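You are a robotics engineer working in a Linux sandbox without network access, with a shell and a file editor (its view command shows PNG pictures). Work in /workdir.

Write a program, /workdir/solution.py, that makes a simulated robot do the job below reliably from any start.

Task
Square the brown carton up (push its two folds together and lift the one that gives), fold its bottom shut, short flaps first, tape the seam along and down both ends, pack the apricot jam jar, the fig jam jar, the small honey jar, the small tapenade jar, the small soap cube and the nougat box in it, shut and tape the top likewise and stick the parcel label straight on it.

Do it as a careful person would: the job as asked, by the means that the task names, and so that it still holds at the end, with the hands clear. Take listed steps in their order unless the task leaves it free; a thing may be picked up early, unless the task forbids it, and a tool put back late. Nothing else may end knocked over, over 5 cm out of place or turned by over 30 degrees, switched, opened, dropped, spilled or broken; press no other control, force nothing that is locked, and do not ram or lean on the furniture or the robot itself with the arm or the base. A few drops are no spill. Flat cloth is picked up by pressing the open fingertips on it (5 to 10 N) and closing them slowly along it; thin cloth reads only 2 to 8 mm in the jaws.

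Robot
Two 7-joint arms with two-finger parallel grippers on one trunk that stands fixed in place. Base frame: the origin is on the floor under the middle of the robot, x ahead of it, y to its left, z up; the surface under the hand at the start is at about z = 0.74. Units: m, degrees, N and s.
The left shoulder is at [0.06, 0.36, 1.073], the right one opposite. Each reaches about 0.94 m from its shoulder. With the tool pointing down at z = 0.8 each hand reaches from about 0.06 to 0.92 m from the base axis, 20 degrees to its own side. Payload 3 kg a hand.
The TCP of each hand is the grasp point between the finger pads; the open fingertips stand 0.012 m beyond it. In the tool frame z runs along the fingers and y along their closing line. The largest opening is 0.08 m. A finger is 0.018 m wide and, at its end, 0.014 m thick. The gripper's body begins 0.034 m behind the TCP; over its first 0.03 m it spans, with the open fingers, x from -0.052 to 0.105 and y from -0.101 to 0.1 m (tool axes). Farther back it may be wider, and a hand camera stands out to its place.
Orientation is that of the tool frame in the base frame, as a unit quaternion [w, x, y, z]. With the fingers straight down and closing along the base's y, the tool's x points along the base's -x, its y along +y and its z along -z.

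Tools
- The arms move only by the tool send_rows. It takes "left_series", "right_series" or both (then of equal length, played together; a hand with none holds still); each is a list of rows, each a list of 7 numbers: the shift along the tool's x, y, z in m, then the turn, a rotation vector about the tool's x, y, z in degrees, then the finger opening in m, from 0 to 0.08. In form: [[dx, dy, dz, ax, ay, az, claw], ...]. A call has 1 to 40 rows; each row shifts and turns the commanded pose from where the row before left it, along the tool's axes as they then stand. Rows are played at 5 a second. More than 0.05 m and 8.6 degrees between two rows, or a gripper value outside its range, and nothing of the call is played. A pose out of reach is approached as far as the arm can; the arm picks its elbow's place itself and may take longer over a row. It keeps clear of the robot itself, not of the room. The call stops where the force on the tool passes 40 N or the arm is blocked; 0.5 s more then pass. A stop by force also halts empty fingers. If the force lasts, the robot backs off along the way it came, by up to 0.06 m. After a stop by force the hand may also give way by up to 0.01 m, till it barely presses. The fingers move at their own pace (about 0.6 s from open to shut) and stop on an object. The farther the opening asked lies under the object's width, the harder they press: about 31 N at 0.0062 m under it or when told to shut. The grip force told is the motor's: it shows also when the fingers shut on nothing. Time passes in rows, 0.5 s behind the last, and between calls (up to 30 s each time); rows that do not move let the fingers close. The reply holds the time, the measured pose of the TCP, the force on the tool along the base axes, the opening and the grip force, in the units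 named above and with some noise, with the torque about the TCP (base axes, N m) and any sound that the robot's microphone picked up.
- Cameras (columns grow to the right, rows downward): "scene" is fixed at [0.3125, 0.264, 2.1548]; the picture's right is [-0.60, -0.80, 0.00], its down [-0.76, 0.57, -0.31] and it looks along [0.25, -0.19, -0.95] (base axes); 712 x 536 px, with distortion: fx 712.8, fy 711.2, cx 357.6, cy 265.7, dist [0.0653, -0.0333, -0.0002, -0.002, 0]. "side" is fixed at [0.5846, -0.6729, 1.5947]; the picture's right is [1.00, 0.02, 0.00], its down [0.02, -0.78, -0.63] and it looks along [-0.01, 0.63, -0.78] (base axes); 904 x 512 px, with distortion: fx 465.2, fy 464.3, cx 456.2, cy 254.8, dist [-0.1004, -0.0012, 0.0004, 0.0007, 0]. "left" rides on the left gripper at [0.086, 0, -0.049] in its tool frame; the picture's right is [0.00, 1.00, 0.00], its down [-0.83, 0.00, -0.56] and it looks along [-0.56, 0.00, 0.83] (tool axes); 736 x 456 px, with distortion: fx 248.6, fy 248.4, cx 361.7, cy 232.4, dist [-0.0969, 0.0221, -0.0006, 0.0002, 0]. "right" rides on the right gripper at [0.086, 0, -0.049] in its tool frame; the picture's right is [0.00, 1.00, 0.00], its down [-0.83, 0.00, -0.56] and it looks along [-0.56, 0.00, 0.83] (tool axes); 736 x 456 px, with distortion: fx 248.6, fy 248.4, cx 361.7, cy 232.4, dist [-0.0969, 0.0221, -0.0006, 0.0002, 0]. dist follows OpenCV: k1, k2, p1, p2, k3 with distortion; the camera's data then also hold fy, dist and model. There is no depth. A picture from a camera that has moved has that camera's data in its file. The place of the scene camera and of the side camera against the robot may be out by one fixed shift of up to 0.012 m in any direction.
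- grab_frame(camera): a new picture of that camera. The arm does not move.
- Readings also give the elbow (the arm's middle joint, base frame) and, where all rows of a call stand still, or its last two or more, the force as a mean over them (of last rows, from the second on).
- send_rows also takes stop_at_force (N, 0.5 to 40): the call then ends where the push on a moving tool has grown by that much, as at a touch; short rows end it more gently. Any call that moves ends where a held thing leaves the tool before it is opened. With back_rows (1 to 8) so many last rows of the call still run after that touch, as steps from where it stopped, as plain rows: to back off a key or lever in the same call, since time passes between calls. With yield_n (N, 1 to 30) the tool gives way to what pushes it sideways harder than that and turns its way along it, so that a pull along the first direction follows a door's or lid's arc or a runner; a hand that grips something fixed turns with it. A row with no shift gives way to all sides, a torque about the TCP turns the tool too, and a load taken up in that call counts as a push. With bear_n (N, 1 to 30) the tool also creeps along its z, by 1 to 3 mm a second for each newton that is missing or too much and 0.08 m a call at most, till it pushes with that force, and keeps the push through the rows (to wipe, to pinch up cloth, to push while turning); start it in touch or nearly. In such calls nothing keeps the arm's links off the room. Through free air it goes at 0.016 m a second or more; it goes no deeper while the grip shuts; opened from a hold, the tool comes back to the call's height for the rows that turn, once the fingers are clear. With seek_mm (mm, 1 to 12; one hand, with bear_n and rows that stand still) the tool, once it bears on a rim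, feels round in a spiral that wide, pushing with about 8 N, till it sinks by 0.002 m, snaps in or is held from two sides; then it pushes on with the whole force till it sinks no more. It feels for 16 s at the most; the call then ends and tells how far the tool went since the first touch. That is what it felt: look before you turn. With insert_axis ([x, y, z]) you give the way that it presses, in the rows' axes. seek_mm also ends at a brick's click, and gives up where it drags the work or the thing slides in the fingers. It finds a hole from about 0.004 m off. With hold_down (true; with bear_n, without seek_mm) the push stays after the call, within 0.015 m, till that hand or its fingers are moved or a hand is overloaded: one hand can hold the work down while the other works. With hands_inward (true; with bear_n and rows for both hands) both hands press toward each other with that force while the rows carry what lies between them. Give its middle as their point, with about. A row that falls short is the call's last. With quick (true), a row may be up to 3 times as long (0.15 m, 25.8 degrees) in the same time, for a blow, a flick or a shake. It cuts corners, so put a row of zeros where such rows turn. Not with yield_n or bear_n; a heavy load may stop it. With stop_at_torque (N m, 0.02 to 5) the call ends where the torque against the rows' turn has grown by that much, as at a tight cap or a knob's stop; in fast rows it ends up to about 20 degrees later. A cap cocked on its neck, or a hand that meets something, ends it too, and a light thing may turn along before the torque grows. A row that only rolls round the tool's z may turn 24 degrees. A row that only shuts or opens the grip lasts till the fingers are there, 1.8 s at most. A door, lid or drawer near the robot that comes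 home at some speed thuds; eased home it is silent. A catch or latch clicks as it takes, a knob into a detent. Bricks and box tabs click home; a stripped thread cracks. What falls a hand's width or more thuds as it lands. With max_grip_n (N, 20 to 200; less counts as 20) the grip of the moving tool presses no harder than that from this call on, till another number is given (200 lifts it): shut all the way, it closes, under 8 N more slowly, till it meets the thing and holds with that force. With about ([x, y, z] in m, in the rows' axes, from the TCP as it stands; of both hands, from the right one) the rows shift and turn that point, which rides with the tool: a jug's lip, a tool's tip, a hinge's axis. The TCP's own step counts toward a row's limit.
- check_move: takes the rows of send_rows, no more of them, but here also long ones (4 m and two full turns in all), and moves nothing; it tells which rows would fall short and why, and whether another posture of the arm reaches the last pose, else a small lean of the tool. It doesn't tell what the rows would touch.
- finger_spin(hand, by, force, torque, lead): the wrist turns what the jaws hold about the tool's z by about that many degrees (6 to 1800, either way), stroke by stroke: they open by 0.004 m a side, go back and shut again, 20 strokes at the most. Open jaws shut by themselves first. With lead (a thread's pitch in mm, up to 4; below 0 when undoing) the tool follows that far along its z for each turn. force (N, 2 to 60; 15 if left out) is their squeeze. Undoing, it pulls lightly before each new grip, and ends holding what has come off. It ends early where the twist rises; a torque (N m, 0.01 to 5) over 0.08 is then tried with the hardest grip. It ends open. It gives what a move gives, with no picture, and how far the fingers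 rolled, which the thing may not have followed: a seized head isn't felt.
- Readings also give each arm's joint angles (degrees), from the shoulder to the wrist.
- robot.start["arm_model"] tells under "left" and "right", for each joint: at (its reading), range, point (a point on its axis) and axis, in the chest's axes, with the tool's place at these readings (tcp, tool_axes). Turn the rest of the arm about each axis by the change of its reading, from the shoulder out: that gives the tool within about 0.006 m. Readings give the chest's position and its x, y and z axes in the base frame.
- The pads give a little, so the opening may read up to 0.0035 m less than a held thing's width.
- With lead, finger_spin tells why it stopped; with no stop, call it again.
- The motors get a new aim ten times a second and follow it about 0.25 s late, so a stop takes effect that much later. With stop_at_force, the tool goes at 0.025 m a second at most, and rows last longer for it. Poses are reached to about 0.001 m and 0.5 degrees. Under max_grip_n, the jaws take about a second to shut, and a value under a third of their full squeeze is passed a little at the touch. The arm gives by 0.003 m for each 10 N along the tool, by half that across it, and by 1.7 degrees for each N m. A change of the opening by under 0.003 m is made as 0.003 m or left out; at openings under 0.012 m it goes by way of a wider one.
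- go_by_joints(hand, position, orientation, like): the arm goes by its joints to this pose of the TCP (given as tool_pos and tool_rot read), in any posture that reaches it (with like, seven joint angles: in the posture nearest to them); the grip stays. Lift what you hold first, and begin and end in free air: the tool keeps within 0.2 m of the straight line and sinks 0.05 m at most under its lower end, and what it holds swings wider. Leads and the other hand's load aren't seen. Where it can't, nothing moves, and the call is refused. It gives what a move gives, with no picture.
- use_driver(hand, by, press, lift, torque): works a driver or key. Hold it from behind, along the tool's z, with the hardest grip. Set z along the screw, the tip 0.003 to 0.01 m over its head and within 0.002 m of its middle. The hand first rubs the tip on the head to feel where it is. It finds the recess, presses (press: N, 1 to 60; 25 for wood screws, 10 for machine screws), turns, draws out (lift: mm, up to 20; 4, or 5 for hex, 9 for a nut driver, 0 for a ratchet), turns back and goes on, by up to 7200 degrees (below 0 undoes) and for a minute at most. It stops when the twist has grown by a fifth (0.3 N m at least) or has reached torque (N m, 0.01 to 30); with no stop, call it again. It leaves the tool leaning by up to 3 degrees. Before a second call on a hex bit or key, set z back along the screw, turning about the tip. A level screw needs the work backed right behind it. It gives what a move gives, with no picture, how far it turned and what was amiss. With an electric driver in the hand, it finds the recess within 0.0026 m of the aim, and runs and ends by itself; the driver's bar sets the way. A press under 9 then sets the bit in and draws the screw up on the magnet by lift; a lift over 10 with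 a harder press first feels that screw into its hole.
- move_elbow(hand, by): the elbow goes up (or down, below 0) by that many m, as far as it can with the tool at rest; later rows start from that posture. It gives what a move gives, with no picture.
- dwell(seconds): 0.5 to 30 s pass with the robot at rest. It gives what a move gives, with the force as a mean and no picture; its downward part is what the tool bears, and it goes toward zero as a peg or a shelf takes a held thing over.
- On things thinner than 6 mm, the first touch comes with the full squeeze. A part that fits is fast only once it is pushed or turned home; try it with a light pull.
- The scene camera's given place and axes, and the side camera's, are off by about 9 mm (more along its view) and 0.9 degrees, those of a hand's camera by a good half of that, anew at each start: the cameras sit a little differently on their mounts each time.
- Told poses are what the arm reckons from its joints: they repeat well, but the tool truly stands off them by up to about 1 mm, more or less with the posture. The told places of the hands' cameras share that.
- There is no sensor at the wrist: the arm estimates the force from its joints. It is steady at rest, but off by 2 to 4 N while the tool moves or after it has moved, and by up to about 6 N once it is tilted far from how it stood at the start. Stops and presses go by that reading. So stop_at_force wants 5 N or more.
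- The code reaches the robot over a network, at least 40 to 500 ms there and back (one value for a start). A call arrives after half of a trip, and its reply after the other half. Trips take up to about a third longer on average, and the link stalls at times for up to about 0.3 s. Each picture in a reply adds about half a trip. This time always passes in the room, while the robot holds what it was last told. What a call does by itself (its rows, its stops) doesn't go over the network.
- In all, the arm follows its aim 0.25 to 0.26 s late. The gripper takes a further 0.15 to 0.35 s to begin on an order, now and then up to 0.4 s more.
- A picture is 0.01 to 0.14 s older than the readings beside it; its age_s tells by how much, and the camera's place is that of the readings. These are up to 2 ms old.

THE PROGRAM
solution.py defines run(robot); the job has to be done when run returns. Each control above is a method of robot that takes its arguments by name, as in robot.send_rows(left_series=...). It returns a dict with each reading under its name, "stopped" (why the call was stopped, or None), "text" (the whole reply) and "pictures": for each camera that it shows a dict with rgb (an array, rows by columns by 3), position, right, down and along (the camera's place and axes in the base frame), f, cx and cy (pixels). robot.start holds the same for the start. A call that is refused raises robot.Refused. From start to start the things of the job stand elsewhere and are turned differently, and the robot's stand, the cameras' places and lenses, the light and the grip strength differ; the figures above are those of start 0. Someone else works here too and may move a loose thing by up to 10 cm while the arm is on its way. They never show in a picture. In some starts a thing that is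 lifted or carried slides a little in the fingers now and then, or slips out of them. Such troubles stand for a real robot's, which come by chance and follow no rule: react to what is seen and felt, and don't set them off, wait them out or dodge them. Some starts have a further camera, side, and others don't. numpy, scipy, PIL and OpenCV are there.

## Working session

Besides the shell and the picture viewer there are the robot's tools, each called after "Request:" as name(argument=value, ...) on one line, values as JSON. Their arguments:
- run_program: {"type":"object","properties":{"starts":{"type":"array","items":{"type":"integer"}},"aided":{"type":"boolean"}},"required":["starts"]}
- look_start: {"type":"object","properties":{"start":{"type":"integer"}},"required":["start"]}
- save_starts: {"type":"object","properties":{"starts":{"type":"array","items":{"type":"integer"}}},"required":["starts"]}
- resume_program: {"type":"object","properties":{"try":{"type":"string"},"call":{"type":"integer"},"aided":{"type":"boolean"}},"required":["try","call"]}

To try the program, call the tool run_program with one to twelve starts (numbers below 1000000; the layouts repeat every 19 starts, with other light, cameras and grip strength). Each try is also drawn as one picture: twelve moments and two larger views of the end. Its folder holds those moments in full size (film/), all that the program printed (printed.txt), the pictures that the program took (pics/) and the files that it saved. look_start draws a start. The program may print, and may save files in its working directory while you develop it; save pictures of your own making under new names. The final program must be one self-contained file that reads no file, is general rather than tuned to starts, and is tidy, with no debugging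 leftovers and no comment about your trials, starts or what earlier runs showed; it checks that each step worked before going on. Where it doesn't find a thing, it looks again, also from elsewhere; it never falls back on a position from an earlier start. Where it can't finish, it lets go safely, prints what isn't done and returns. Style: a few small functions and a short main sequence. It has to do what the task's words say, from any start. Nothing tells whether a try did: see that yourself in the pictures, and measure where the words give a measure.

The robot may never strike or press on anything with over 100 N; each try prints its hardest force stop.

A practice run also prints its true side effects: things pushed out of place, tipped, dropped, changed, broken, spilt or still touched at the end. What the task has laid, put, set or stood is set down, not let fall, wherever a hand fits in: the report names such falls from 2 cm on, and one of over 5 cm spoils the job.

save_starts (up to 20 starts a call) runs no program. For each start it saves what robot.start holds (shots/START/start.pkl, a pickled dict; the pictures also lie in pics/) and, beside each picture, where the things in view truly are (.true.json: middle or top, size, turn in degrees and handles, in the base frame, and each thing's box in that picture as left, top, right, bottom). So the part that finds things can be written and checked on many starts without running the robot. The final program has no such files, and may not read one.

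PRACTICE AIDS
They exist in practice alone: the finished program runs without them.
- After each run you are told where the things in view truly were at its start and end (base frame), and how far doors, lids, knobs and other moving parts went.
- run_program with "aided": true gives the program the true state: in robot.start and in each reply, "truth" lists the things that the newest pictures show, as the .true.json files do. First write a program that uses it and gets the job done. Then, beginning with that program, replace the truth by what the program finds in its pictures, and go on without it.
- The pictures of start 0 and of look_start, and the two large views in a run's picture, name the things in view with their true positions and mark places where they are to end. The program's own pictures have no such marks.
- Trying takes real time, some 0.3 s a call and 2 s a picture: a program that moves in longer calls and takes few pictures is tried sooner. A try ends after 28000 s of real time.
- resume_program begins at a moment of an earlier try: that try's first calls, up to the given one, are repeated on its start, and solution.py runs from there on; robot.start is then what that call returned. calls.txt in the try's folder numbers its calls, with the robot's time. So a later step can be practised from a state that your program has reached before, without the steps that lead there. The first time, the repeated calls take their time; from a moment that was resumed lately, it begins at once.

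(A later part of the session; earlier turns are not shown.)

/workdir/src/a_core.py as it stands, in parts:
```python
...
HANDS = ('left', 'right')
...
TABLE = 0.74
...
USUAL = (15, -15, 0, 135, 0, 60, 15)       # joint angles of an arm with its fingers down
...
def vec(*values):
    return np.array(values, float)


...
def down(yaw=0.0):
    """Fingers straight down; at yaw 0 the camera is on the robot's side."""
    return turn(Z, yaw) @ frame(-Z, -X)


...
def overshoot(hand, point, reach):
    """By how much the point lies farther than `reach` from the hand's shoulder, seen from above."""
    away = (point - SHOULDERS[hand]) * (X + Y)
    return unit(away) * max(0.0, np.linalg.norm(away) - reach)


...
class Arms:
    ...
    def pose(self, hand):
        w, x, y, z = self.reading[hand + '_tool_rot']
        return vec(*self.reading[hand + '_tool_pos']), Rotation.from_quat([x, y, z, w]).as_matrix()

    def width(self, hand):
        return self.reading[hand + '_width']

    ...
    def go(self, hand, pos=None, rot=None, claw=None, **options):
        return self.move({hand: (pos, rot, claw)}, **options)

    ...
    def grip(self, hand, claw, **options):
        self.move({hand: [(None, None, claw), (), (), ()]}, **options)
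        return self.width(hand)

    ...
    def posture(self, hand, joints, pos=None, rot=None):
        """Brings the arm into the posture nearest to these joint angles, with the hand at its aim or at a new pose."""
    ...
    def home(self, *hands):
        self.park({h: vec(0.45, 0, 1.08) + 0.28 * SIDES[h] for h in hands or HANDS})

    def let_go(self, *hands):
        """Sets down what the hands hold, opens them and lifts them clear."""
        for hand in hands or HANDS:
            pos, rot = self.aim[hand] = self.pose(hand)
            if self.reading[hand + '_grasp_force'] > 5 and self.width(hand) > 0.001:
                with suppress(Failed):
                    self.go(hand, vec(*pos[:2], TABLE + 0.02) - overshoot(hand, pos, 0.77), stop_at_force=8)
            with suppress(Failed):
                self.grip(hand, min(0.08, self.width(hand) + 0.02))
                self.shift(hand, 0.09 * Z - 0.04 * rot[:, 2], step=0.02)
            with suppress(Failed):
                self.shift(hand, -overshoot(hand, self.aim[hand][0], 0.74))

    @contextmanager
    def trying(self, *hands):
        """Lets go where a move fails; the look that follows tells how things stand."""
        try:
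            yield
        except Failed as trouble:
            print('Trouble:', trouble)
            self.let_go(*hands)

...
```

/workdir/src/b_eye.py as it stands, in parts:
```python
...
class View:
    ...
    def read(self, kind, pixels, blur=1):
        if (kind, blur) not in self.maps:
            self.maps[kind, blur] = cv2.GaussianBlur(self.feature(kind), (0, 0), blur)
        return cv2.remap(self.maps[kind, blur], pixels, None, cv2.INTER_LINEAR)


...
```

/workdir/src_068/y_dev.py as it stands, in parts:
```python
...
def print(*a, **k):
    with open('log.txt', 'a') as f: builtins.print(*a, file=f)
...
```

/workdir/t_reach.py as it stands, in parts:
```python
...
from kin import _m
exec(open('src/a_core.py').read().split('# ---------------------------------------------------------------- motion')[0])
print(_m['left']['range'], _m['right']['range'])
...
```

```bash
cd /workdir; for s in 108 109 112 115 116 118; do echo "--- $s"; grep -E "CASE|AFTER|Trouble|FAILED|> fallen" runs/069_start$s/log.txt | sed 's/small //; s/ jam jar//; s/ jar//' | cut -c1-130; done
```

```text
--- 108
CASE 0 honey fallen 1 true 694,447,769 y-103 t97
   > fallen 692,448,161 0.6493963 true 694,447,769 y-103 t97
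AFTER true 716,460,774 y-16 t0 spot 722,449,-0
CASE 1 honey fallen 1 true 684,499,772 y-140 t83
   > fallen 686,497,129 0.64614975 true 684,499,772 y-140 t83
AFTER true 719,455,774 y21 t0 spot 722,449,-0
CASE 2 honey fallen 1 true 716,426,769 y-167 t97
   > fallen 716,427,107 0.70534796 true 716,426,769 y-167 t97
AFTER true 719,462,774 y52 t0 spot 722,449,-0
CASE 3 honey fallen 1 true 721,500,769 y169 t97
   > fallen 721,501,90 0.77223706 true 721,500,769 y169 t97
AFTER true 716,461,774 y83 t0 spot 722,449,-0
--- 109
Trouble: a pose was out of reach
CASE 0 tapenade fallen 0 true 683,376,774 y-53 t0
CASE 1 tapenade fallen 1 true 712,487,769 y176 t97
   > fallen 713,489,77 0.74559957 true 712,487,769 y176 t97
AFTER true 708,428,774 y-25 t0 spot 711,415,0
Trouble: a pose was out of reach
CASE 2 tapenade fallen 1 true 737,451,769 y58 t97
   > fallen 738,452,-34 0.7241195 true 737,451,769 y58 t97
AFTER true 704,426,774 y3 t0 spot 711,415,0
Trouble: a pose was out of reach
CASE 3 tapenade fallen 1 true 698,397,769 y136 t97
   > fallen 699,398,46 0.7960248 true 698,397,769 y136 t97
Trouble: a pose was out of reach
AFTER true 698,397,769 y136 t97 spot 711,415,0
--- 112
Trouble: stopped in row 3 (left hand): the held thing left the tool; the commanded pose is now the measured one
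CASE 0 apricot fallen 1 true 554,343,769 y0 t97
   > fallen 554,345,104 0.5613833 true 554,343,769 y0 t97
AFTER true 632,330,774 y-91 t0 spot 639,317,-0
CASE 1 apricot fallen 1 true 638,346,769 y-16 t97
   > fallen 636,345,160 0.6779649 true 638,346,769 y-16 t97
Trouble: stopped in row 4 (left hand): the held thing left the tool; the commanded pose is now the measured one
AFTER true 629,344,769 y27 t97 spot 639,317,-0
CASE 2 apricot fallen 1 true 629,344,769 y27 t97
   > fallen 628,344,148 0.65144205 true 629,344,769 y27 t97
AFTER true 633,329,774 y-71 t0 spot 639,317,-0
CASE 3 apricot fallen 1 true 620,378,769 y176 t97
   > fallen 619,378,72 0.6899904 true 620,378,769 y176 t97
AFTER true 633,329,774 y-35 t0 spot 639,317,-0
--- 115
Trouble: a pose was out of reach
Trouble: the nougat box is no longer there
CASE 0 tapenade fallen 1 true 700,269,769 y26 t97
   > fallen 700,271,130 0.7283354 true 700,269,769 y26 t97
AFTER true 778,247,774 y-86 t0 spot 780,231,0
Trouble: a pose was out of reach
CASE 1 tapenade fallen 0 true 694,265,774 y-4 t0
Trouble: a pose was out of reach
CASE 2 tapenade fallen 0 true 686,244,774 y100 t0
CASE 3 tapenade fallen 1 true 759,112,764 y37 t97
   > fallen 758,113,120 0.6973356 true 759,112,764 y37 t97
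AFTER true 773,242,774 y164 t0 spot 780,231,0
--- 116
Trouble: a pose was out of reach
CASE 0 apricot fallen 1 true 744,319,769 y-85 t97
   > fallen 743,317,8 0.72062284 true 744,319,769 y-85 t97
Trouble: a pose was out of reach
AFTER true 744,319,769 y-85 t97 spot 746,375,0
CASE 1 apricot fallen 1 true 744,319,769 y-85 t97
   > fallen 743,317,8 0.7492701 true 744,319,769 y-85 t97
Trouble: a pose was out of reach
AFTER true 744,319,769 y-85 t97 spot 746,375,0
CASE 2 apricot fallen 1 true 744,319,769 y-85 t97
   > fallen 743,317,9 0.7554845 true 744,319,769 y-85 t97
Trouble: a pose was out of reach
AFTER true 744,319,769 y-85 t97 spot 746,375,0
CASE 3 apricot fallen 1 true 744,319,769 y-85 t97
   > fallen 744,317,8 0.74324286 true 744,319,769 y-85 t97
Trouble: a pose was out of reach
AFTER true 744,319,769 y-85 t97 spot 746,375,0
--- 118
Trouble: a pose was out of reach
CASE 0 apricot fallen 1 true 727,284,769 y-72 t97
   > fallen 728,283,-49 0.6980783 true 727,284,769 y-72 t97
AFTER true 734,339,774 y127 t0 spot 741,325,0
Trouble: a pose was out of reach
CASE 1 apricot fallen 1 true 744,312,769 y-98 t97
   > fallen 745,311,-18 0.7164493 true 744,312,769 y-98 t97
Trouble: a pose was out of reach
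AFTER true 744,312,769 y-98 t97 spot 741,325,0
CASE 2 apricot fallen 1 true 744,312,769 y-98 t97
   > fallen 745,311,-10 0.7138286 true 744,312,769 y-98 t97
Trouble: a pose was out of reach
AFTER true 744,312,769 y-98 t97 spot 741,325,0
CASE 3 apricot fallen 1 true 744,312,769 y-98 t97
   > fallen 745,311,-17 0.72330344 true 744,312,769 y-98 t97
Trouble: a pose was out of reach
AFTER true 744,312,769 y-98 t97 spot 741,325,0
```

```bash
cd /workdir && for s in 109 116 118 115; do echo "--- $s"; grep -E "out of reach, appr" runs/069_start$s/log.txt | sed 's/ F .*NOTE//; s/left hand out of reach, approached as far as the arm can://' | cut -c1-230 | head -6; done; grep -B8 -A3 "left the tool" runs/069_start112/log.txt | grep -E "^#|>" | sed 's/| th.*STOP/STOP/; s/| th.*//' | cut -c1-120 | head -30
```

```text
--- 109
#80 tests |l 712,389,878 e -1,-1,53 [' row 26 (row 26: the arm is stretched; short by 0.004 m and 7.0 degrees)']
#81 let_go |l 710,388,809 e -2,-1,49 [' row 2 (row 2: the arm is stretched; short by 0.01 m and 0.0 degrees)']
#83 let_go |l 711,390,820 e -24,-9,-108 [' row 1 (row 1: the arm is stretched; short by 0.007 m and 0.0 degrees)']
#122 tests |l 719,467,874 e -1,-1,49 [' row 19 (row 19: the arm is stretched; short by 0.004 m and 7.0 degrees)']
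#123 let_go |l 716,466,826 e -2,-1,66 [' row 2 (row 2: the arm is stretched; short by 0.028 m and 0.0 degrees)']
#125 let_go |l 719,463,846 e -22,15,-96 [' row 2 (row 2: the arm is stretched; short by 0.02 m and 0.0 degrees)']
--- 116
#84 tests |l 719,314,880 e -1,0,55 [' row 23 (row 23: the arm is stretched; short by 0.003 m and 5.0 degrees)']
#85 let_go |l 717,314,800 e -1,-0,40 [' row 4 (row 4: the arm is stretched; short by 0.02 m and 0.0 degrees)'] STOP stopped in row 4 (left hand): the force on the tool changed by as much as was asked; the c
#87 let_go |l 718,315,818 e -24,-2,-104 [' row 2 (row 2: the arm is stretched; short by 0.018 m and 0.0 degrees)']
#98 take_fallen_jar |l 758,318,910 e -5,-1,79 [' row 15 (row 15: joint 7 at its end (1 is at the shoulder); short by 0.001 m and 8.0 degrees)']
#100 let_go |l 758,316,947 e -0,-2,-93 [' row 3 (row 3: joint 7 at its end (1 is at the shoulder); short by 0.019 m and 0.0 degrees)']
#110 take_fallen_jar |l 758,320,910 e -5,-0,79 [' row 15 (row 15: joint 7 at its end (1 is at the shoulder); short by 0.001 m and 8.0 degrees)']
--- 118
#80 tests |l 720,293,875 e 0,-1,50 [' row 17 (row 17: the arm is stretched; short by 0.003 m and 6.0 degrees)']
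#81 let_go |l 718,294,827 e -3,1,67 [' row 2 (row 2: the arm is stretched; short by 0.029 m and 0.0 degrees)']
#83 let_go |l 719,291,841 e -19,22,-101 [' row 1 (row 1: the arm is stretched; short by 0.005 m and 0.0 degrees)']
#128 tests |l 720,322,880 e 0,0,55 [' row 21 (row 21: the arm is stretched; short by 0.003 m and 5.0 degrees)']
#131 let_go |l 719,322,808 e -24,4,-113 [' row 1 (row 1: the arm is stretched; short by 0.009 m and 0.0 degrees)']
#140 take_fallen_jar |l 762,305,910 e -2,-0,79 [' row 15 (row 15: joint 7 at its end (1 is at the shoulder); short by 0.001 m and 7.0 degrees)']
--- 115
#58 tests |l 623,-209,887 e 3,9,80 [' row 17 (row 17: the arm would meet the other arm; short by 0.01 m and 0.0 degrees)']
#130 tests |l 720,260,882 e -0,-0,57 [' row 21 (row 21: the arm is stretched; short by 0.004 m and 7.0 degrees)']
#133 let_go |l 720,260,811 e -22,3,-113 [' row 1 (row 1: the arm is stretched; short by 0.009 m and 0.0 degrees)']
#145 tests |l 719,251,879 e -1,0,54 [' row 23 (row 23: the arm is stretched; short by 0.003 m and 4.0 degrees)']
#146 let_go |l 716,251,800 e -3,0,40 [' row 3 (row 3: the arm is stretched; short by 0.03 m and 0.0 degrees)'] STOP stopped in row 3 (left hand): the force on the tool changed by as much as was asked; the c
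#148 let_go |l 718,252,818 e -23,-6,-103 [' row 2 (row 2: the arm is stretched; short by 0.018 m and 0.0 degrees)']
#49 take_good |l 573,385,799 e 1,0,1 F -1,0,0 w 40.9 
#50 tests |l 662,-135,808 e 1,1,1 F -2,1,-1 w 40.9 
#51 tests |l 661,-135,808 e -0,0,1 F -1,1,0 
#52 tests |l 662,-135,908 e 0,1,1 F -2,0,-0 
#53 take_good |l 703,251,858 e -0,1,0 F -0,-1,-0 
#55 take_good |l 707,253,819 e -0,1,1 F -1,0,2 
#56 take_good |l 707,253,789 e 0,0,1 F 1,0,1 
#57 take_good |l 707,253,789 e 0,1,1 F 1,0,1 w 45.6 
#58 tests |l 707,254,894 e -62,337,97 F 0,0,1 STOP stopped in row 3 (left hand): the held thing left the tool; the comma
#59 let_go |l 707,254,894 e 0,0,0 F 0,-0,0 
#60 let_go |l 706,254,1024 e -0,-0,0 F -0,-1,0 
#61 let_go |l 706,253,1024 e -0,-1,0 F -0,-1,0 
   > 147 find apricot jam jar 638,347,156 n1 true 638,346,769 y-16 t97 [0.28, 0.63, 0.43, 0.69, 0.27, 0.67, 0.32, 0.32] 
#148 take_fallen_jar |l 637,347,910 e -1,0,0 F -1,-0,2 
#150 take_fallen_jar |l 637,347,910 e -1,-0,-0 F -2,1,0 
   > fallen 636,345,160 0.6779649 true 638,346,769 y-16 t97
#152 take_fallen_jar |l 617,352,831 e -1,-0,0 F -0,0,1 
#153 take_fallen_jar |l 618,352,770 e 0,0,-1 F -2,-0,1 
#154 take_fallen_jar |l 618,352,770 e 1,-0,-1 F -1,1,0 w 40.6 
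#155 stand_jar |l 617,352,852 e -22,35,38 F -0,1,-1 STOP stopped in row 4 (left hand): the held thing left the tool; the
#156 let_go |l 617,352,852 e 0,0,0 F -0,1,-1 
#157 let_go |l 610,354,982 e -1,0,1 F -0,1,0 
#158 let_go |l 610,354,982 e -1,-0,0 F -0,1,0 
```

```bash
cd /workdir && grep -E "^#.*take_fallen.*out of reach" runs/069_start109/log.txt runs/069_start118/log.txt | sed 's/ F .*NOTE//; s/left hand out of reach, approached as far as the arm can://' | cut -c1-230; cp e.py e_jar.py; python - <<'E'
p='src/a_core.py'; s=open(p).read()
a=s.index("    def let_go"); b=s.index("    @contextmanager")
s=s[:a]+'''    def let_go(self, *hands):
        """Sets down what the hands hold, opens them and lifts them clear."""
        def toward(point, **options):
            self.go(hand, point - overshoot(hand, point - 0.2 * fingers, 0.76), **options)      # eases a stretched arm

        for hand in hands or HANDS:
            self.aim[hand] = self.pose(hand)
            fingers = self.aim[hand][1][:, 2]
            if self.reading[hand + '_grasp_force'] > 5 and self.width(hand) > 0.001:
                with suppress(Failed):
                    toward(vec(*self.aim[hand][0][:2], TABLE + 0.02), stop_at_force=8)
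            with suppress(Failed):
                self.grip(hand, min(0.08, self.width(hand) + 0.02))
                toward(self.aim[hand][0] + 0.09 * Z - 0.04 * fingers, step=0.02)

'''+s[b:]
open(p,'w').write(s)
E
cat > e.py <<'E'
STATE=None
CALL0=0
def experiment(job, steps):
    arms=job.arms
    def tests():
        arms.home()
        for p in (vec(0.75,0.32,0.91),vec(0.58,0.25,0.91)):
          for sg in (1,-1):
            arms.posture('left',USUAL,p,down())
            for yaw in range(40,240,20):
                try: arms.go('left',p,down(sg*yaw))
                except Failed: print('J limit',sg*yaw,arms.reading['left_joint angles']); break
                print('J',sg*yaw,arms.reading['left_joint angles'])
          for yaw in (-130,-150,170,190):
            try: arms.posture('left',USUAL,p,down(yaw)); print('J by joints',yaw,arms.reading['left_joint angles'])
            except Failed as t: print('J refused',yaw,t)
    return [('tests',tests)]
E
./B >/dev/null
```

```text
runs/069_start109/log.txt:#167 take_fallen_jar |l 710,407,910 e -3,-5,79 [' row 16 (row 16: joint 7 at its end (1 is at the shoulder); short by 0.001 m and 5.0 degrees)']
runs/069_start118/log.txt:#140 take_fallen_jar |l 762,305,910 e -2,-0,79 [' row 15 (row 15: joint 7 at its end (1 is at the shoulder); short by 0.001 m and 7.0 degrees)']
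runs/069_start118/log.txt:#152 take_fallen_jar |l 761,307,910 e -3,-0,79 [' row 15 (row 15: joint 7 at its end (1 is at the shoulder); short by 0.001 m and 7.0 degrees)']
runs/069_start118/log.txt:#164 take_fallen_jar |l 762,306,911 e -3,0,80 [' row 15 (row 15: joint 7 at its end (1 is at the shoulder); short by 0.001 m and 8.0 degrees)']
```

Request:
run_program(starts=[116], aided=true)

```text
start 116: the program ran to its end; ended at 76 s after 47 calls; force stops 0; side effects: none; picture: runs/070_start116/film.png
truly, at the start (base frame, m): brown carton middle [0.615, 0.085, 0.741], turned -81.0 degrees; apricot jam jar middle [0.788, 0.381, 0.774], turned -174.0 degrees; brown carton inside top [0.573, 0.078, 0.813], turned -81.0 degrees; fig jam jar middle [0.707, 0.372, 0.774], turned -174.0 degrees; small honey jar middle [0.798, 0.296, 0.774], turned -174.0 degrees; small tapenade jar middle [0.717, 0.287, 0.774], turned -174.0 degrees; small soap cube middle [0.779, 0.465, 0.767], turned -174.0 degrees; nougat box middle [0.697, 0.456, 0.765], turned -174.0 degrees; parcel label middle [0.715, -0.402, 0.815], turned -87.0 degrees; brown carton back wall middle [0.637, -0.053, 0.75], turned to 178.0 degrees (shut 90.0, open 0.0); brown carton back top flap middle [0.719, -0.039, 0.75], turned to 0.0 degrees (shut 90.0, open 0.0); brown carton right wall middle [0.642, -0.083, 0.744], turned to 2.0 degrees (shut 90.0, open 0.0); brown carton back bottom flap middle [0.556, -0.066, 0.75], turned to 0.0 degrees (shut 90.0, open 0.0); brown carton right bottom flap middle [0.564, -0.095, 0.744], turned to -0.0 degrees (shut 90.0, open 0.0); brown carton front top flap middle [0.697, 0.099, 0.741], turned to 0.0 degrees (shut 90.0, open 0.0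); brown carton left wall middle [0.61, 0.115, 0.747], turned to 2.0 degrees (shut 90.0, open 0.0)
truly, at the end (base frame, m): brown carton middle [0.615, 0.085, 0.741], turned -81.0 degrees; apricot jam jar middle [0.788, 0.381, 0.774], turned -174.0 degrees; brown carton inside top [0.573, 0.078, 0.813], turned -81.0 degrees; fig jam jar middle [0.707, 0.372, 0.774], turned -174.0 degrees; small honey jar middle [0.798, 0.296, 0.774], turned -174.0 degrees; small tapenade jar middle [0.717, 0.287, 0.774], turned -174.0 degrees; small soap cube middle [0.779, 0.465, 0.767], turned -174.0 degrees; nougat box middle [0.697, 0.456, 0.765], turned -174.0 degrees; parcel label middle [0.715, -0.402, 0.815], turned -87.0 degrees; brown carton left wall middle [0.61, 0.115, 0.747], turned to 2.0 degrees (shut 90.0, open 0.0); brown carton left bottom flap middle [0.531, 0.102, 0.747], turned to 0.0 degrees (shut 90.0, open 0.0); brown carton left top flap middle [0.688, 0.128, 0.747], turned to 0.0 degrees (shut 90.0, open 0.0); brown carton front bottom flap middle [0.533, 0.072, 0.741], turned to 0.0 degrees (shut 90.0, open 0.0); brown carton front top flap middle [0.697, 0.099, 0.741], turned to 0.0 degrees (shut 90.0, open 0.0); goods tray middle [0.748, 0.376, 0.748], turned -174.0 degrees; brown carton back wall middle [0.637, -0.053, 0.75], turned to 178.0 degrees (shut 90.0, open 0.0)
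truly, parts that move: brown carton back wall turns from 90 (shut) to 0 (open) degrees: 178 at the start, 178 to 178 on the way, 178 at the end; brown carton back top flap turns from 90 (shut) to 0 (open) degrees: 0 at the start, 0 to 0 on the way, 0 at the end; brown carton right wall turns from 90 (shut) to 0 (open) degrees: 2 at the start, 2 to 2 on the way, 2 at the end; brown carton back bottom flap turns from 90 (shut) to 0 (open) degrees: 0 at the start, 0 to 0 on the way, 0 at the end; brown carton right bottom flap turns from 90 (shut) to 0 (open) degrees: -0 at the start, -0 to -0 on the way, -0 at the end; brown carton front top flap turns from 90 (shut) to 0 (open) degrees: 0 at the start, 0 to 0 on the way, 0 at the end; brown carton left wall turns from 90 (shut) to 0 (open) degrees: 2 at the start, 2 to 2 on the way, 2 at the end; brown carton left bottom flap turns from 90 (shut) to 0 (open) degrees: 0 at the start, 0 to 0 on the way, 0 at the end
```

```bash
cd /workdir && grep "^J" runs/070_start116/log.txt | sed 's/\.[0-9]//g' | cut -c1-200
```

```text
J 40 [7, 34, -4, 92, 3, 52, 41]
J 60 [10, 35, -8, 92, 6, 53, 59]
J 80 [13, 35, -11, 92, 8, 53, 78]
J 100 [16, 36, -15, 92, 11, 53, 97]
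J 120 [18, 36, -18, 92, 14, 53, 115]
J 140 [46, 51, -56, 90, 46, 64, 118]
J limit 160 [56, 84, -90, 87, 84, 91, 118]
J -40 [-3, 35, 7, 92, -5, 52, -33]
J -60 [-5, 35, 10, 92, -8, 52, -52]
J -80 [-8, 35, 14, 92, -10, 53, -70]
J -100 [-11, 36, 18, 92, -12, 53, -89]
J -120 [-14, 36, 21, 92, -15, 53, -108]
J -140 [-17, 37, 24, 92, -18, 54, -126]
J -160 [-19, 38, 28, 92, -21, 54, -144]
J -180 [-22, 39, 31, 92, -24, 55, -163]
J -200 [-25, 40, 35, 91, -26, 56, -181]
J -220 [-27, 41, 38, 91, -29, 57, -200]
J by joints -130 [-48, 75, 81, 87, -74, 82, -93]
J by joints -150 [-48, 73, 80, 87, -72, 81, -113]
J by joints 170 [-48, 72, 79, 87, -71, 80, -154]
J by joints 190 [-49, 76, 83, 87, -76, 84, -132]
J 40 [15, 10, -3, 130, 0, 38, 51]
J 60 [17, 11, -5, 130, 1, 38, 71]
J 80 [19, 11, -7, 130, 1, 38, 90]
J 100 [21, 11, -9, 130, 2, 38, 110]
J 120 [60, 16, -48, 130, 19, 40, 118]
J 140 [84, 39, -74, 127, 49, 53, 118]
J limit 160 [87, 98, -99, 124, 92, 102, 118]
J -40 [9, 11, 2, 130, -0, 38, -27]
J -60 [7, 11, 5, 130, -1, 38, -47]
J -80 [4, 11, 7, 130, -2, 38, -66]
J -100 [2, 11, 9, 130, -3, 38, -86]
J -120 [0, 11, 11, 130, -3, 38, -106]
J -140 [-1, 11, 13, 130, -4, 38, -125]
J -160 [-3, 11, 15, 130, -5, 38, -144]
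J -180 [-6, 11, 18, 130, -5, 38, -164]
J -200 [-8, 11, 20, 130, -6, 38, -183]
J -220 [-10, 11, 22, 130, -7, 38, -202]
J by joints -130 [-65, 70, 88, 124, -74, 77, -73]
J by joints -150 [-65, 80, 92, 124, -80, 86, -91]
J by joints 170 [-65, 78, 91, 124, -79, 84, -131]
J by joints 190 [-65, 73, 89, 124, -76, 80, -112]
```

```bash
cd /workdir && cat B && wc -l src/*.py && cat src/a_core.py
```

```text
#!/bin/bash
# B: development build; B clean: final build
if [ "$1" = clean ]; then cat src/[a-d]*.py | grep -v '#D$' > solution.py; python chk.py solution.py u; else cat src/*.py e.py > solution.py; python chk.py; fi
  211 src/a_core.py
  280 src/b_eye.py
  607 src/c_box.py
  290 src/d_job.py
   86 src/y_dev.py
 1474 total
"""Erect a carton, tape its bottom, pack six goods, tape its top and label it."""
from collections import namedtuple
from contextlib import contextmanager, suppress
from copy import copy
from itertools import combinations, product

import cv2
import numpy as np
from scipy.optimize import least_squares
from scipy.spatial.transform import Rotation

X, Y, Z = np.eye(3)
HANDS = ('left', 'right')
SIDES = {'left': Y, 'right': -Y}
TABLE = 0.74
SHOULDERS = {hand: 0.06 * X + 0.36 * side + 1.073 * Z for hand, side in SIDES.items()}
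USUAL = (15, -15, 0, 135, 0, 60, 15)       # joint angles of an arm with its fingers down


class Failed(Exception):
    """A move or a step did not work."""


class OutOfReach(Failed):
    """The arm came as near to a pose as it could."""


# ---------------------------------------------------------------- geometry

def vec(*values):
    return np.array(values, float)


def unit(v):
    return np.asarray(v, float) / np.linalg.norm(v)


def sin(degrees):
    return np.sin(np.radians(degrees))


def cos(degrees):
    return np.cos(np.radians(degrees))


def arc(first, last, step=15.0):
    return np.linspace(first, last, int(np.ceil(np.abs(last - first).max() / step)) + 1)


def turn(axis, degrees):
    return Rotation.from_rotvec(unit(axis) * np.radians(degrees)).as_matrix()


def frame(z, x):
    return np.column_stack([x, np.cross(z, x), z])


def down(yaw=0.0):
    """Fingers straight down; at yaw 0 the camera is on the robot's side."""
    return turn(Z, yaw) @ frame(-Z, -X)


def lean(side, degrees, camera=1):
    """Hand leaning toward `side`, its camera on the upper (1) or lower (-1) side."""
    return frame(-side * sin(degrees) - Z * cos(degrees),
                 camera * (Z * sin(degrees) - side * cos(degrees)))


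def overshoot(hand, point, reach):
    """By how much the point lies farther than `reach` from the hand's shoulder, seen from above."""
    away = (point - SHOULDERS[hand]) * (X + Y)
    return unit(away) * max(0.0, np.linalg.norm(away) - reach)


def touch(point, normal, rot, claw, gap=0.0):
    """Hand pose whose fingertips stand `gap` off the plane through `point`."""
    reach = abs(rot[:, 0] @ normal) * 0.009 + abs(rot[:, 1] @ normal) * (claw / 2 + 0.014)
    return point + (gap + reach) * normal - 0.012 * rot[:, 2], rot, claw


# ---------------------------------------------------------------- motion

class Arms:
    """Moves both hands through waypoints (position, rotation, opening); None keeps a value."""

    def __init__(self, robot):
        self.robot, self.reading = robot, robot.start
        self.aim = {h: self.pose(h) for h in HANDS}
        self.claw = {h: min(0.08, max(0.0, self.width(h))) for h in HANDS}
        self.errors, self.views = {h: np.zeros(6) for h in HANDS}, {}

    def call(self, control, **arguments):
        try:
            self.reading, self.views = getattr(self.robot, control)(**arguments), {}
        except self.robot.Refused as refusal:
            self.aim = {h: self.pose(h) for h in HANDS}
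            raise Failed(refusal) from None
        return self.reading

    def pose(self, hand):
        w, x, y, z = self.reading[hand + '_tool_rot']
        return vec(*self.reading[hand + '_tool_pos']), Rotation.from_quat([x, y, z, w]).as_matrix()

    def width(self, hand):
        return self.reading[hand + '_width']

    def rows(self, paths, step, twist):
        rows = {h: [] for h in paths}
        for k in range(max(map(len, paths.values()))):
            legs, count = {}, 1
            for hand, path in paths.items():
                old = (*self.aim[hand], self.claw[hand])
                asked = (*(path[k] if k < len(path) else ()), None, None, None)
                pos, rot, claw = (o if a is None else a for o, a in zip(old, asked))
                spin = Rotation.from_matrix(old[1].T @ rot).as_rotvec()
                legs[hand] = old[1], pos - old[0], spin, claw
                size = max(np.linalg.norm(pos - old[0]) / step, np.degrees(np.linalg.norm(spin)) / twist)
                count = max(count, int(np.ceil(size - 1e-6)))
                self.aim[hand], self.claw[hand] = (pos, rot), claw
            for hand, (rot, shift, spin, claw) in legs.items():
                for i in range(count):
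                    axes = rot @ Rotation.from_rotvec(spin * i / count).as_matrix()
                    rows[hand].append(np.r_[axes.T @ shift / count, np.degrees(spin) / count, claw].tolist())
        return rows

    def move(self, paths, step=0.04, twist=8.0, **options):
        """Plays the paths; returns True where a stop that was asked for ended them."""
        paths = {h: p if isinstance(p, list) else [p] for h, p in paths.items()}
        rows = self.rows(paths, step, twist)
        for first in range(0, len(rows[next(iter(rows))]), 40):
            series = {h + '_series': r[first:first + 40] for h, r in rows.items()}
            idle = {h: self.pose(h) for h in HANDS if h not in paths}
            stopped = self.call('send_rows', **series, **options)['stopped']
            if stopped:                 # an idle hand stops pressing, too
                self.aim.update(idle)
            if stopped or 'out of reach' in self.reading['text']:
                self.aim.update({h: self.pose(h) for h in paths})
                if stopped and 'stop_at_force' in options and 'left the tool' not in stopped:
                    return True
                raise Failed(stopped) if stopped else OutOfReach('a pose was out of reach')
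        return False

    def follow(self, steps, step=0.04, twist=8.0):
        self.move({h: [poses[h] for poses in steps] for h in HANDS}, step, twist)

    def go(self, hand, pos=None, rot=None, claw=None, **options):
        return self.move({hand: (pos, rot, claw)}, **options)

    def shift(self, hand, by, **options):
        return self.go(hand, self.aim[hand][0] + by, **options)

    def grip(self, hand, claw, **options):
        self.move({hand: [(None, None, claw), (), (), ()]}, **options)
        return self.width(hand)

    def park(self, spots):
        """Brings the hands up to the spots, fingers down and open, and the arms into their usual posture."""
        paths = {}
        for hand, spot in spots.items():
            pos, rot = self.aim[hand]
            paths[hand] = [(vec(*pos[:2], max(pos[2], min(pos[2] + 0.06, spot[2]))),)]
            if rot[0, 0] > 0.5:
                paths[hand].append((spot, lean(SIDES[hand], 0, -1)))
            paths[hand].append((spot, down(), 0.08))
        self.move(paths)
        for hand in spots:
            with suppress(Failed):
                self.posture(hand, USUAL)

    def posture(self, hand, joints, pos=None, rot=None):
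        """Brings the arm into the posture nearest to these joint angles, with the hand at its aim or at a new pose."""
        drift = np.linalg.norm(self.pose(hand)[0] - self.aim[hand][0])      # rows add up their errors
        if pos is not None:
            self.aim[hand] = pos, rot
        elif drift < 0.002 and np.abs(vec(*self.reading[hand + '_joint angles']) - joints).max() < 50:
            return
        pos, rot = self.aim[hand]
        self.call('go_by_joints', hand=hand, position=pos.tolist(), like=list(joints),
                  orientation=np.roll(Rotation.from_matrix(rot).as_quat(), 1).tolist())

    def home(self, *hands):
        self.park({h: vec(0.45, 0, 1.08) + 0.28 * SIDES[h] for h in hands or HANDS})

    def let_go(self, *hands):
        """Sets down what the hands hold, opens them and lifts them clear."""
        def toward(point, **options):
            self.go(hand, point - overshoot(hand, point - 0.2 * fingers, 0.76), **options)      # eases a stretched arm

        for hand in hands or HANDS:
            self.aim[hand] = self.pose(hand)
            fingers = self.aim[hand][1][:, 2]
            if self.reading[hand + '_grasp_force'] > 5 and self.width(hand) > 0.001:
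                with suppress(Failed):
                    toward(vec(*self.aim[hand][0][:2], TABLE + 0.02), stop_at_force=8)
            with suppress(Failed):
                self.grip(hand, min(0.08, self.width(hand) + 0.02))
                toward(self.aim[hand][0] + 0.09 * Z - 0.04 * fingers, step=0.02)

    @contextmanager
    def trying(self, *hands):
        """Lets go where a move fails; the look that follows tells how things stand."""
        try:
            yield
        except Failed as trouble:
            print('Trouble:', trouble)
            self.let_go(*hands)

    def view(self, hand):
        if hand not in self.views:
            self.views[hand] = View(self.robot.grab_frame(camera=hand)['pictures'][hand], self.errors[hand])
        return self.views[hand]
```

```bash
cd /workdir && cat src/b_eye.py
```

```text
# ---------------------------------------------------------------- cameras

# logarithms of red over green, green over blue, and green
COLOURS = {'white': (0.05, 0.04, 5.2), 'black': (0.1, 0.03, 3.6), 'steel': (0.08, 0.05, 4.9), 'slate': (-0.02, -0.06, 4.0),
           'green': (-0.5, 0.38, 4.5), 'olive': (0.03, 0.58, 4.65), 'purple': (0.44, -0.4, 3.9),
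           'orange': (0.58, 1.0, 4.45), 'yellow': (0.25, 1.0, 4.85)}


class View:
    """A picture with its camera, whose place on its mount is put right by `error` (shift, turn)."""

    def __init__(self, picture, error=np.zeros(6)):
        told = Rotation.from_matrix(np.column_stack([picture[k] for k in ('right', 'down', 'along')]))
        self.place = picture['position'] + told.apply(error[:3])
        self.axes = (told * Rotation.from_rotvec(error[3:])).as_matrix()
        self.focus = vec(picture['f'], picture.get('fy', picture['f']))
        self.centre, self.dist = vec(picture['cx'], picture['cy']), vec(*picture.get('dist', [0] * 5))
        self.picture, self.rgb, self.maps = picture, np.asarray(picture['rgb'], np.uint8), {}

    def pixels(self, points):
        local = (points - self.place) @ self.axes
        depth = np.maximum(local[..., 2], 1e-3)
        x, y = local[..., 0] / depth, local[..., 1] / depth
        k1, k2, p1, p2, k3 = self.dist
        r2 = np.minimum(x * x + y * y, 5)
        scale = 1 + r2 * (k1 + r2 * (k2 + r2 * k3)) + 2 * (p1 * y + p2 * x)
        return (np.stack([x * scale + p2 * r2, y * scale + p1 * r2], -1) * self.focus + self.centre).astype(np.float32)

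    def on_table(self, pixels):
        plain = (np.reshape(pixels, (-1, 1, 2)).astype(float) - self.centre) / self.focus
        plain = cv2.undistortPointsIter(plain, np.eye(3), self.dist, None, None, (3, 20, 1e-9))[:, 0]
        rays = np.c_[plain, np.ones(len(plain))] @ self.axes.T
        return self.place + rays * (TABLE - self.place[2]) / rays[:, 2:]

    def feature(self, kind):
        """Per pixel: its likeness to a colour, its 'tone' toward yellow, or an 'edge' as a vector at twice its angle."""
        red, green, blue = cv2.split(np.log(cv2.GaussianBlur(self.rgb.astype(np.float32), (0, 0), 0.7) + 12))
        if kind == 'tone':
            return green - blue
        if kind in COLOURS:
            tones = np.dstack([red - green, np.minimum(green - blue, 1), green])
            return np.exp(-(((tones - COLOURS[kind]) / (0.2, 0.3, 0.9)) ** 2).sum(2)).astype(np.float32)
        gy, gx = np.gradient(np.dstack([0.3 * red + 0.5 * green + 0.2 * blue, 2 * (red - green), green - blue]), axis=(0, 1))
        strength = (gx * gx + gy * gy).sum(2, keepdims=True)
        return np.dstack([(gx * gx - gy * gy).sum(2), (2 * gx * gy).sum(2)]) / (strength + 0.001)

    def read(self, kind, pixels, blur=1):
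        if (kind, blur) not in self.maps:
            self.maps[kind, blur] = cv2.GaussianBlur(self.feature(kind), (0, 0), blur)
        return cv2.remap(self.maps[kind, blur], pixels, None, cv2.INTER_LINEAR)


def table_features(view):
    """Features of the picture as seen from straight above: their places, pixels and marks."""
    steps = np.arange(-0.32, 0.32, 0.001)
    grid = np.stack(np.broadcast_arrays(0.64 + steps[:, None], 0.28 * np.sign(view.place[1]) + steps, TABLE), -1)
    plan = cv2.remap(np.ascontiguousarray(view.rgb[..., 1]), view.pixels(grid), None, cv2.INTER_LINEAR)
    points, marks = cv2.SIFT_create(3000, contrastThreshold=0.008, enable_precise_upscale=True).detectAndCompute(plan, None)
    places = grid[0, 0] + 0.001 * np.array([(p.pt[1], p.pt[0], 0) for p in points])
    return places, view.pixels(places), marks


def mount_error(pictures):
    """The shift and turn of a hand's camera that make its pictures agree with each other."""
    pairs = []
    for (i, a), (j, b) in combinations(enumerate(table_features(View(p)) for p in pictures), 2):
        near = (np.abs(a[0][:, None, :2] - b[0][:, :2]).max(2) < 0.05).astype(np.uint8)
        same = [m[0] for m in cv2.BFMatcher().knnMatch(a[2], b[2], 2, near)
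                if len(m) == 2 and m[0].distance < 0.7 * m[1].distance]
        if same:
            pairs.append((i, j, a[1][[m.queryIdx for m in same]], b[1][[m.trainIdx for m in same]]))

    def misses(error):
        views, out = [View(p, error) for p in pictures], [0.1 * error]
        for i, j, a, b in pairs:
            a, b, base = views[i].on_table(a), views[j].on_table(b), views[i].place - views[j].place
            way = base - (a - views[i].place) * base[2] / (TABLE - views[i].place[2])
            way /= np.linalg.norm(way, axis=1, keepdims=True)       # a feature above the table misses only this way
            out.append(np.cross(a - b, way)[:, 2])
        return np.concatenate(out)

    error = np.zeros(6)
    for scale in (0.003, 0.001, 0.0006):
        error = least_squares(misses, error, loss='arctan', f_scale=scale).x
    return error


# ---------------------------------------------------------------- fitting shapes to pictures

# Short strokes along a thing's edges, points of known colour, panels (corner, side, side) that may hide strokes,
# how far it has to be turned either way in a search, and what makes up for a round outline's poorer match
Shape = namedtuple('Shape', 'lines spots panels spin gain', defaults=({}, (), 180, 1))
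SURE, CLEAR, FAIR = 0.7, 0.47, 0.35     # how well a shape matches


def placed(points, poses):
    """The points of a shape at each of the poses (x, y, yaw)."""
    x, y, yaw = np.reshape(poses, (-1, 3)).T[..., None]
    u, v, z = np.reshape(points, (-1, 3)).T
    return np.stack(np.broadcast_arrays(x + u * cos(yaw) - v * sin(yaw), y + u * sin(yaw) + v * cos(yaw), z), -1)


def strokes(*lines):
    """Cuts lines, each given by its corners, into short strokes."""
    out = []
    for corners in lines:
        for a, b in zip(corners, corners[1:]):
            points = np.linspace(a, b, int(np.linalg.norm(b - a) / 0.008) + 2)
            out.append(np.stack([points[:-1], points[1:]], 1))
    return np.vstack(out)


def ring(x, y, z, radius, first=0, last=360):
    return np.array([(x + radius * cos(a), y + radius * sin(a), z) for a in arc(first, last)])


def oblong(half_x, half_y, z):
    return np.array([(u * half_x, v * half_y, z) for u, v in ((1, 1), (-1, 1), (-1, -1), (1, -1), (1, 1))])


def of_panels(panels):
    return Shape(strokes(*([o, o + a, o + a + b, o + b, o] for o, a, b in panels)), panels=panels)


def in_sight(shape, pose, view):
    """The strokes that none of the shape's panels hides."""
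    eye = turn(Z, -pose[2]) @ (view.place - vec(*pose[:2], 0))
    middles, seen = shape.lines.mean(1), np.ones(len(shape.lines), bool)
    for origin, a, b in shape.panels:
        local = np.linalg.inv(np.column_stack([a, b, unit(np.cross(a, b))]))
        near, far = local @ (eye - origin), (middles - origin) @ local.T
        hit = near + (far - near) * near[2] / (near[2] - far[:, 2:] + 1e-9)
        seen &= (far[:, 2] * np.sign(near[2]) > -0.004) | (np.abs(hit[:, :2] - 0.5).max(1) > 0.5)
    return shape.lines[seen]


def clarity(view, lines, poses, blur):
    """How well the picture's edges follow each of the strokes at each of the poses, from -1 to 1."""
    ends = view.pixels(placed(lines, poses))
    u, v = np.moveaxis(ends[:, 1::2] - ends[:, ::2], -1, 0)
    edge = view.read('edge', (ends[:, 1::2] + ends[:, ::2]) / 2, blur)
    return (edge[..., 0] * (v * v - u * u) - edge[..., 1] * 2 * u * v) / (u * u + v * v + 1e-6)


def fit(views, shape, guess, spans):
    """The pose within `spans` of the guess at which the shape matches the views best, and how well it does."""
    sights = [(view, in_sight(shape, guess, view)) for view in views]

    def merit(poses, blur, skip=1):
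        out = []
        for part in np.array_split(poses, len(poses) // 1000 + 1):
            edges = np.hstack([clarity(view, lines[::skip], part, blur) for view, lines in sights]).mean(1)
            colours = [np.mean([view.read(colour, view.pixels(placed(points, part)), blur).mean(1) for view in views], 0)
                       for colour, points in shape.spots.items()]
            out.append(np.prod([np.maximum(edges, 0), *colours], 0) ** (1 / (1 + len(colours))))
        return np.concatenate(out)

    pitch = vec(0.007, 0.007, 0.8 / np.abs(shape.lines[..., :2]).max() ** 0.9)
    poses = guess + np.array(list(product(*(p * np.arange(-(s // p), s // p + 1) for s, p in zip(spans, pitch)))))
    poses = poses[np.argsort(-merit(poses, 4, sum(len(lines) for _, lines in sights) // 120 + 1))[:60]]
    steps = np.array(list(product((0, -1, 1), repeat=3))) * pitch * np.sign(spans)
    for blur, size in ((2.5, 0.5), (1.5, 0.3), (1, 0.15), (1, 0.1), (1, 0.05), (1, 0.03)):
        around = poses[:, None] + size * steps
        merits = merit(around.reshape(-1, 3), blur).reshape(len(poses), -1)
        order = np.argsort(-merits.max(1))[:len(poses) // 3 + 1]
        poses = around[order, merits[order].argmax(1)]
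    return poses[0], shape.gain * merits.max()


# ---------------------------------------------------------------- the shapes of the things

FLAP, ZOOM = 0.07, 5
HALF_LONG, HALF_WIDE = 0.1015, 0.0715      # centre to the middle of a wall
ON_FLAPS, ON_BOTTOM = 0.1665, 0.098        # height of the shut upper face
TRAY, FEEDER = TABLE + 0.005, TABLE + 0.0755
PLATE = ((-0.038, 0.022), (-0.037, -0.032), (0.099, -0.045), (0.14, -0.055), (0.145, -0.046), (0.063, 0.0255), (-0.038, 0.022))

Good = namedtuple('Good', 'name colour width height grip slot')
GOODS = [Good('apricot jam jar', 'orange', 0.041, 0.058, 0.017, (1, -1)),
         Good('fig jam jar', 'purple', 0.041, 0.058, 0.017, (1, 1)),
         Good('small honey jar', 'yellow', 0.041, 0.058, 0.017, (-1, -1)),
         Good('small tapenade jar', 'black', 0.041, 0.058, 0.017, (-1, 1)),
         Good('small soap cube', 'olive', 0.046, 0.045, 0.014, (0, -1)),
         Good('nougat box', 'white', 0.05, 0.04, 0.012, (0, 1))]


def flat_shape(angle):
    """The upper layer of the flat carton, which is open by `angle`: a short and a long wall with their flaps."""
    fold, short, panels = vec(-0.17, 0, TABLE + 0.0058), 0.14 * vec(cos(angle), 0, sin(angle)), []
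    for first, wall, hinge in ((fold, short, 0.0445 * Y), (fold + short, 0.2 * X, 0.0475 * Y)):
        slot = 0.003 * unit(wall)
        panels.append((first - hinge, wall, 2 * hinge))
        panels += [(first + slot + s * hinge, wall - 2 * slot, s * FLAP * Y) for s in (-1, 1)]
    return of_panels(panels)


def lying_shape(half_y, half_z, ends):
    """The carton lying open toward the robot, with flaps standing out from these ends."""
    corners, panels = oblong(half_y, half_z, 0)[:, [2, 0, 1]] + (TABLE + half_z) * Z, []
    for a, b in zip(corners, corners[1:]):
        slot = 0.005 * unit(b - a)
        panels.append((a - 0.047 * X, b - a, 0.094 * X))
        panels += [(a + slot + 0.047 * end * X, b - a - 2 * slot, FLAP * end * X) for end in ends]
    return of_panels(panels)


def box_shape(height, angles):
    """The standing carton with its upper flaps (near, far, left, right) at these angles: 0 is upright, 90 shut."""
    corners = oblong(HALF_LONG + 0.001, HALF_WIDE + 0.001, TABLE + 0.001)
    panels = [(a, b - a, (height - 0.003) * Z) for a, b in zip(corners, corners[1:])]
    for side, angle in zip((-X, X, Y, -Y), angles):
        reach, half, sunk = (HALF_LONG, 0.067, 0.0045) if side[0] else (HALF_WIDE, 0.097, 0.0015)
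        edge = half * np.cross(Z, side)
        panels.append((reach * side + (TABLE + height - sunk) * Z - edge, 2 * edge, FLAP * (Z * cos(angle) - side * sin(angle))))
    return of_panels(panels)


def gun_shape(face):
    """The tape gun lying with its roll up (1) or its steel plate up (-1)."""
    top, mirror = TABLE + 0.058, vec(1, face, 1)
    handle = [np.linspace((-0.15, y, TABLE + 0.038), (-0.045, y, TABLE + 0.038), 12) for y in (-0.027, -0.016, -0.005)]
    if face > 0:
        lines = [ring(0.035, 0.009, top - 0.003, r) for r in (0.0365, 0.054)]
        spots = {'green': np.vstack([handle[1], ring(0.035, 0.009, top, 0.028)]), 'orange': ring(0.035, 0.009, top, 0.046)}
    else:
        lines = [np.c_[PLATE, [top] * 7], ring(0.035, 0.009, top - 0.005, 0.054, 20, 160)]
        spots = {'green': handle[1], 'orange': ring(0.035, 0.009, top - 0.005, 0.046, 40, 140),
                 'steel': ring(0.02, -0.007, top, 0.018)}
    return Shape(strokes(*lines, *handle[::2]) * mirror, {colour: points * mirror for colour, points in spots.items()})


def standing_gun_shape(side):
    """The tape gun standing on an edge, with its plate to the left (1) or to the right (-1) of its nose."""
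    rot, lift = turn(Y, -7 if side > 0 else -20) @ turn(X, 90 * side), (TABLE + 0.049) * Z
    handle = oblong(0.032, 0.016, 0)[:4, [0, 2, 1]] + (-0.122, 0.009 * side - 0.016, 0)
    roller = oblong(0.015, 0.024, 0)[:4, [0, 2, 1]] + (0.142, 0.003 * side - 0.05, 0)
    rims = [ring(0.035, 0.009, z, 0.054, 100 * side - 60, 100 * side + 60) for z in (-0.024, 0.024)]
    plate = np.c_[PLATE[4:] if side > 0 else PLATE[1:4], [-0.0275] * 3]
    tape = [ring(0.035, 0.009, z, 0.054, 100 * side - 30, 100 * side + 30) for z in (-0.012, 0.012)]
    tape.append(np.linspace((0.142, 0.012 * side - 0.05, -0.018), (0.142, 0.012 * side - 0.05, 0.018), 8))
    return Shape(strokes(plate, *rims, *[handle, roller, roller[[3, 0]]] * 2) @ rot.T + lift, {'orange': np.vstack(tape) @ rot.T + lift})


def held_gun_shape():
    """Handle, plate and roll as the hand that holds the gun sees them: along its x, z and -y, enlarged for a finer fit."""
    sides = [vec((-0.0265, -0.0145, y), (0.055, -0.0145, y)) for y in (-0.00975, 0.00975)]
    ends = [vec((-0.0315, -0.016, -0.006), (-0.0315, -0.016, 0.006)),
            *(vec((-0.0135, z, -0.026), (-0.0135, z, -0.038)) for z in (0.026, 0.029))]
    rim = ring(-0.0865, -0.025, 0.0235, 0.054, -75, -20)[:, [0, 2, 1]]
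    return Shape(strokes(*(ZOOM * line for line in (*sides, *ends, *ends, rim))))


def good_shape(good, floor):
    top, half = floor + good.height, good.width / 2
    if good.slot[0]:
        return Shape(strokes(ring(0, 0, top, half), ring(0, 0, top, 0.016)),
                     {good.colour: ring(0, 0, top, 0.0185), 'white': ring(0, 0, top, 0.012)}, spin=0)
    return Shape(strokes(oblong(half, half, top)), {good.colour: strokes(oblong(half - 0.006, half - 0.006, top))[:, 0]}, spin=45)


def fallen_jar_shape(good):
    """A jar lying on its side, with its ribbed lid toward +x."""
    def hoop(x, radius, spread):
        return ring(0, 0, x, radius, -spread, spread)[:, ::-1]

    side = vec((-0.027, 0.0245, 0), (0.001, 0.0245, 0), (0.012, 0.0198, 0)), vec((0.015, 0.0205, 0), (0.028, 0.0205, 0))
    hoops = [hoop(-0.029, 0.023, 75)[::2], *(hoop(x, 0.0205, 75)[::2] for x in (0.0135, 0.015, 0.029))]
    ribs = np.stack([hoop(x, 0.0205, 45) for x in (0.02, 0.026)], 1)
    lines = strokes(*side, *(line * (1, -1, 1) for line in side), *hoops, *ribs)
    spots, rot, lift = np.vstack([hoop(-0.023, 0.0245, 45), hoop(0.022, 0.0205, 45)]), turn(Y, 5), (TRAY + 0.023) * Z
    return Shape(lines @ rot.T + lift, {good.colour: spots @ rot.T + lift}, gain=1.2)


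def label_shape(z, ground=None):
    spots = {'white': strokes(oblong(0.053, 0.034, z))[:, 0]}
    if ground:
        spots[ground] = np.array([(x, y, z) for x in (-0.02, 0, 0.02, 0.04) for y in (-0.048, 0.048)])
    return Shape(strokes(oblong(0.057, 0.038, z)), spots, spin=90)
```

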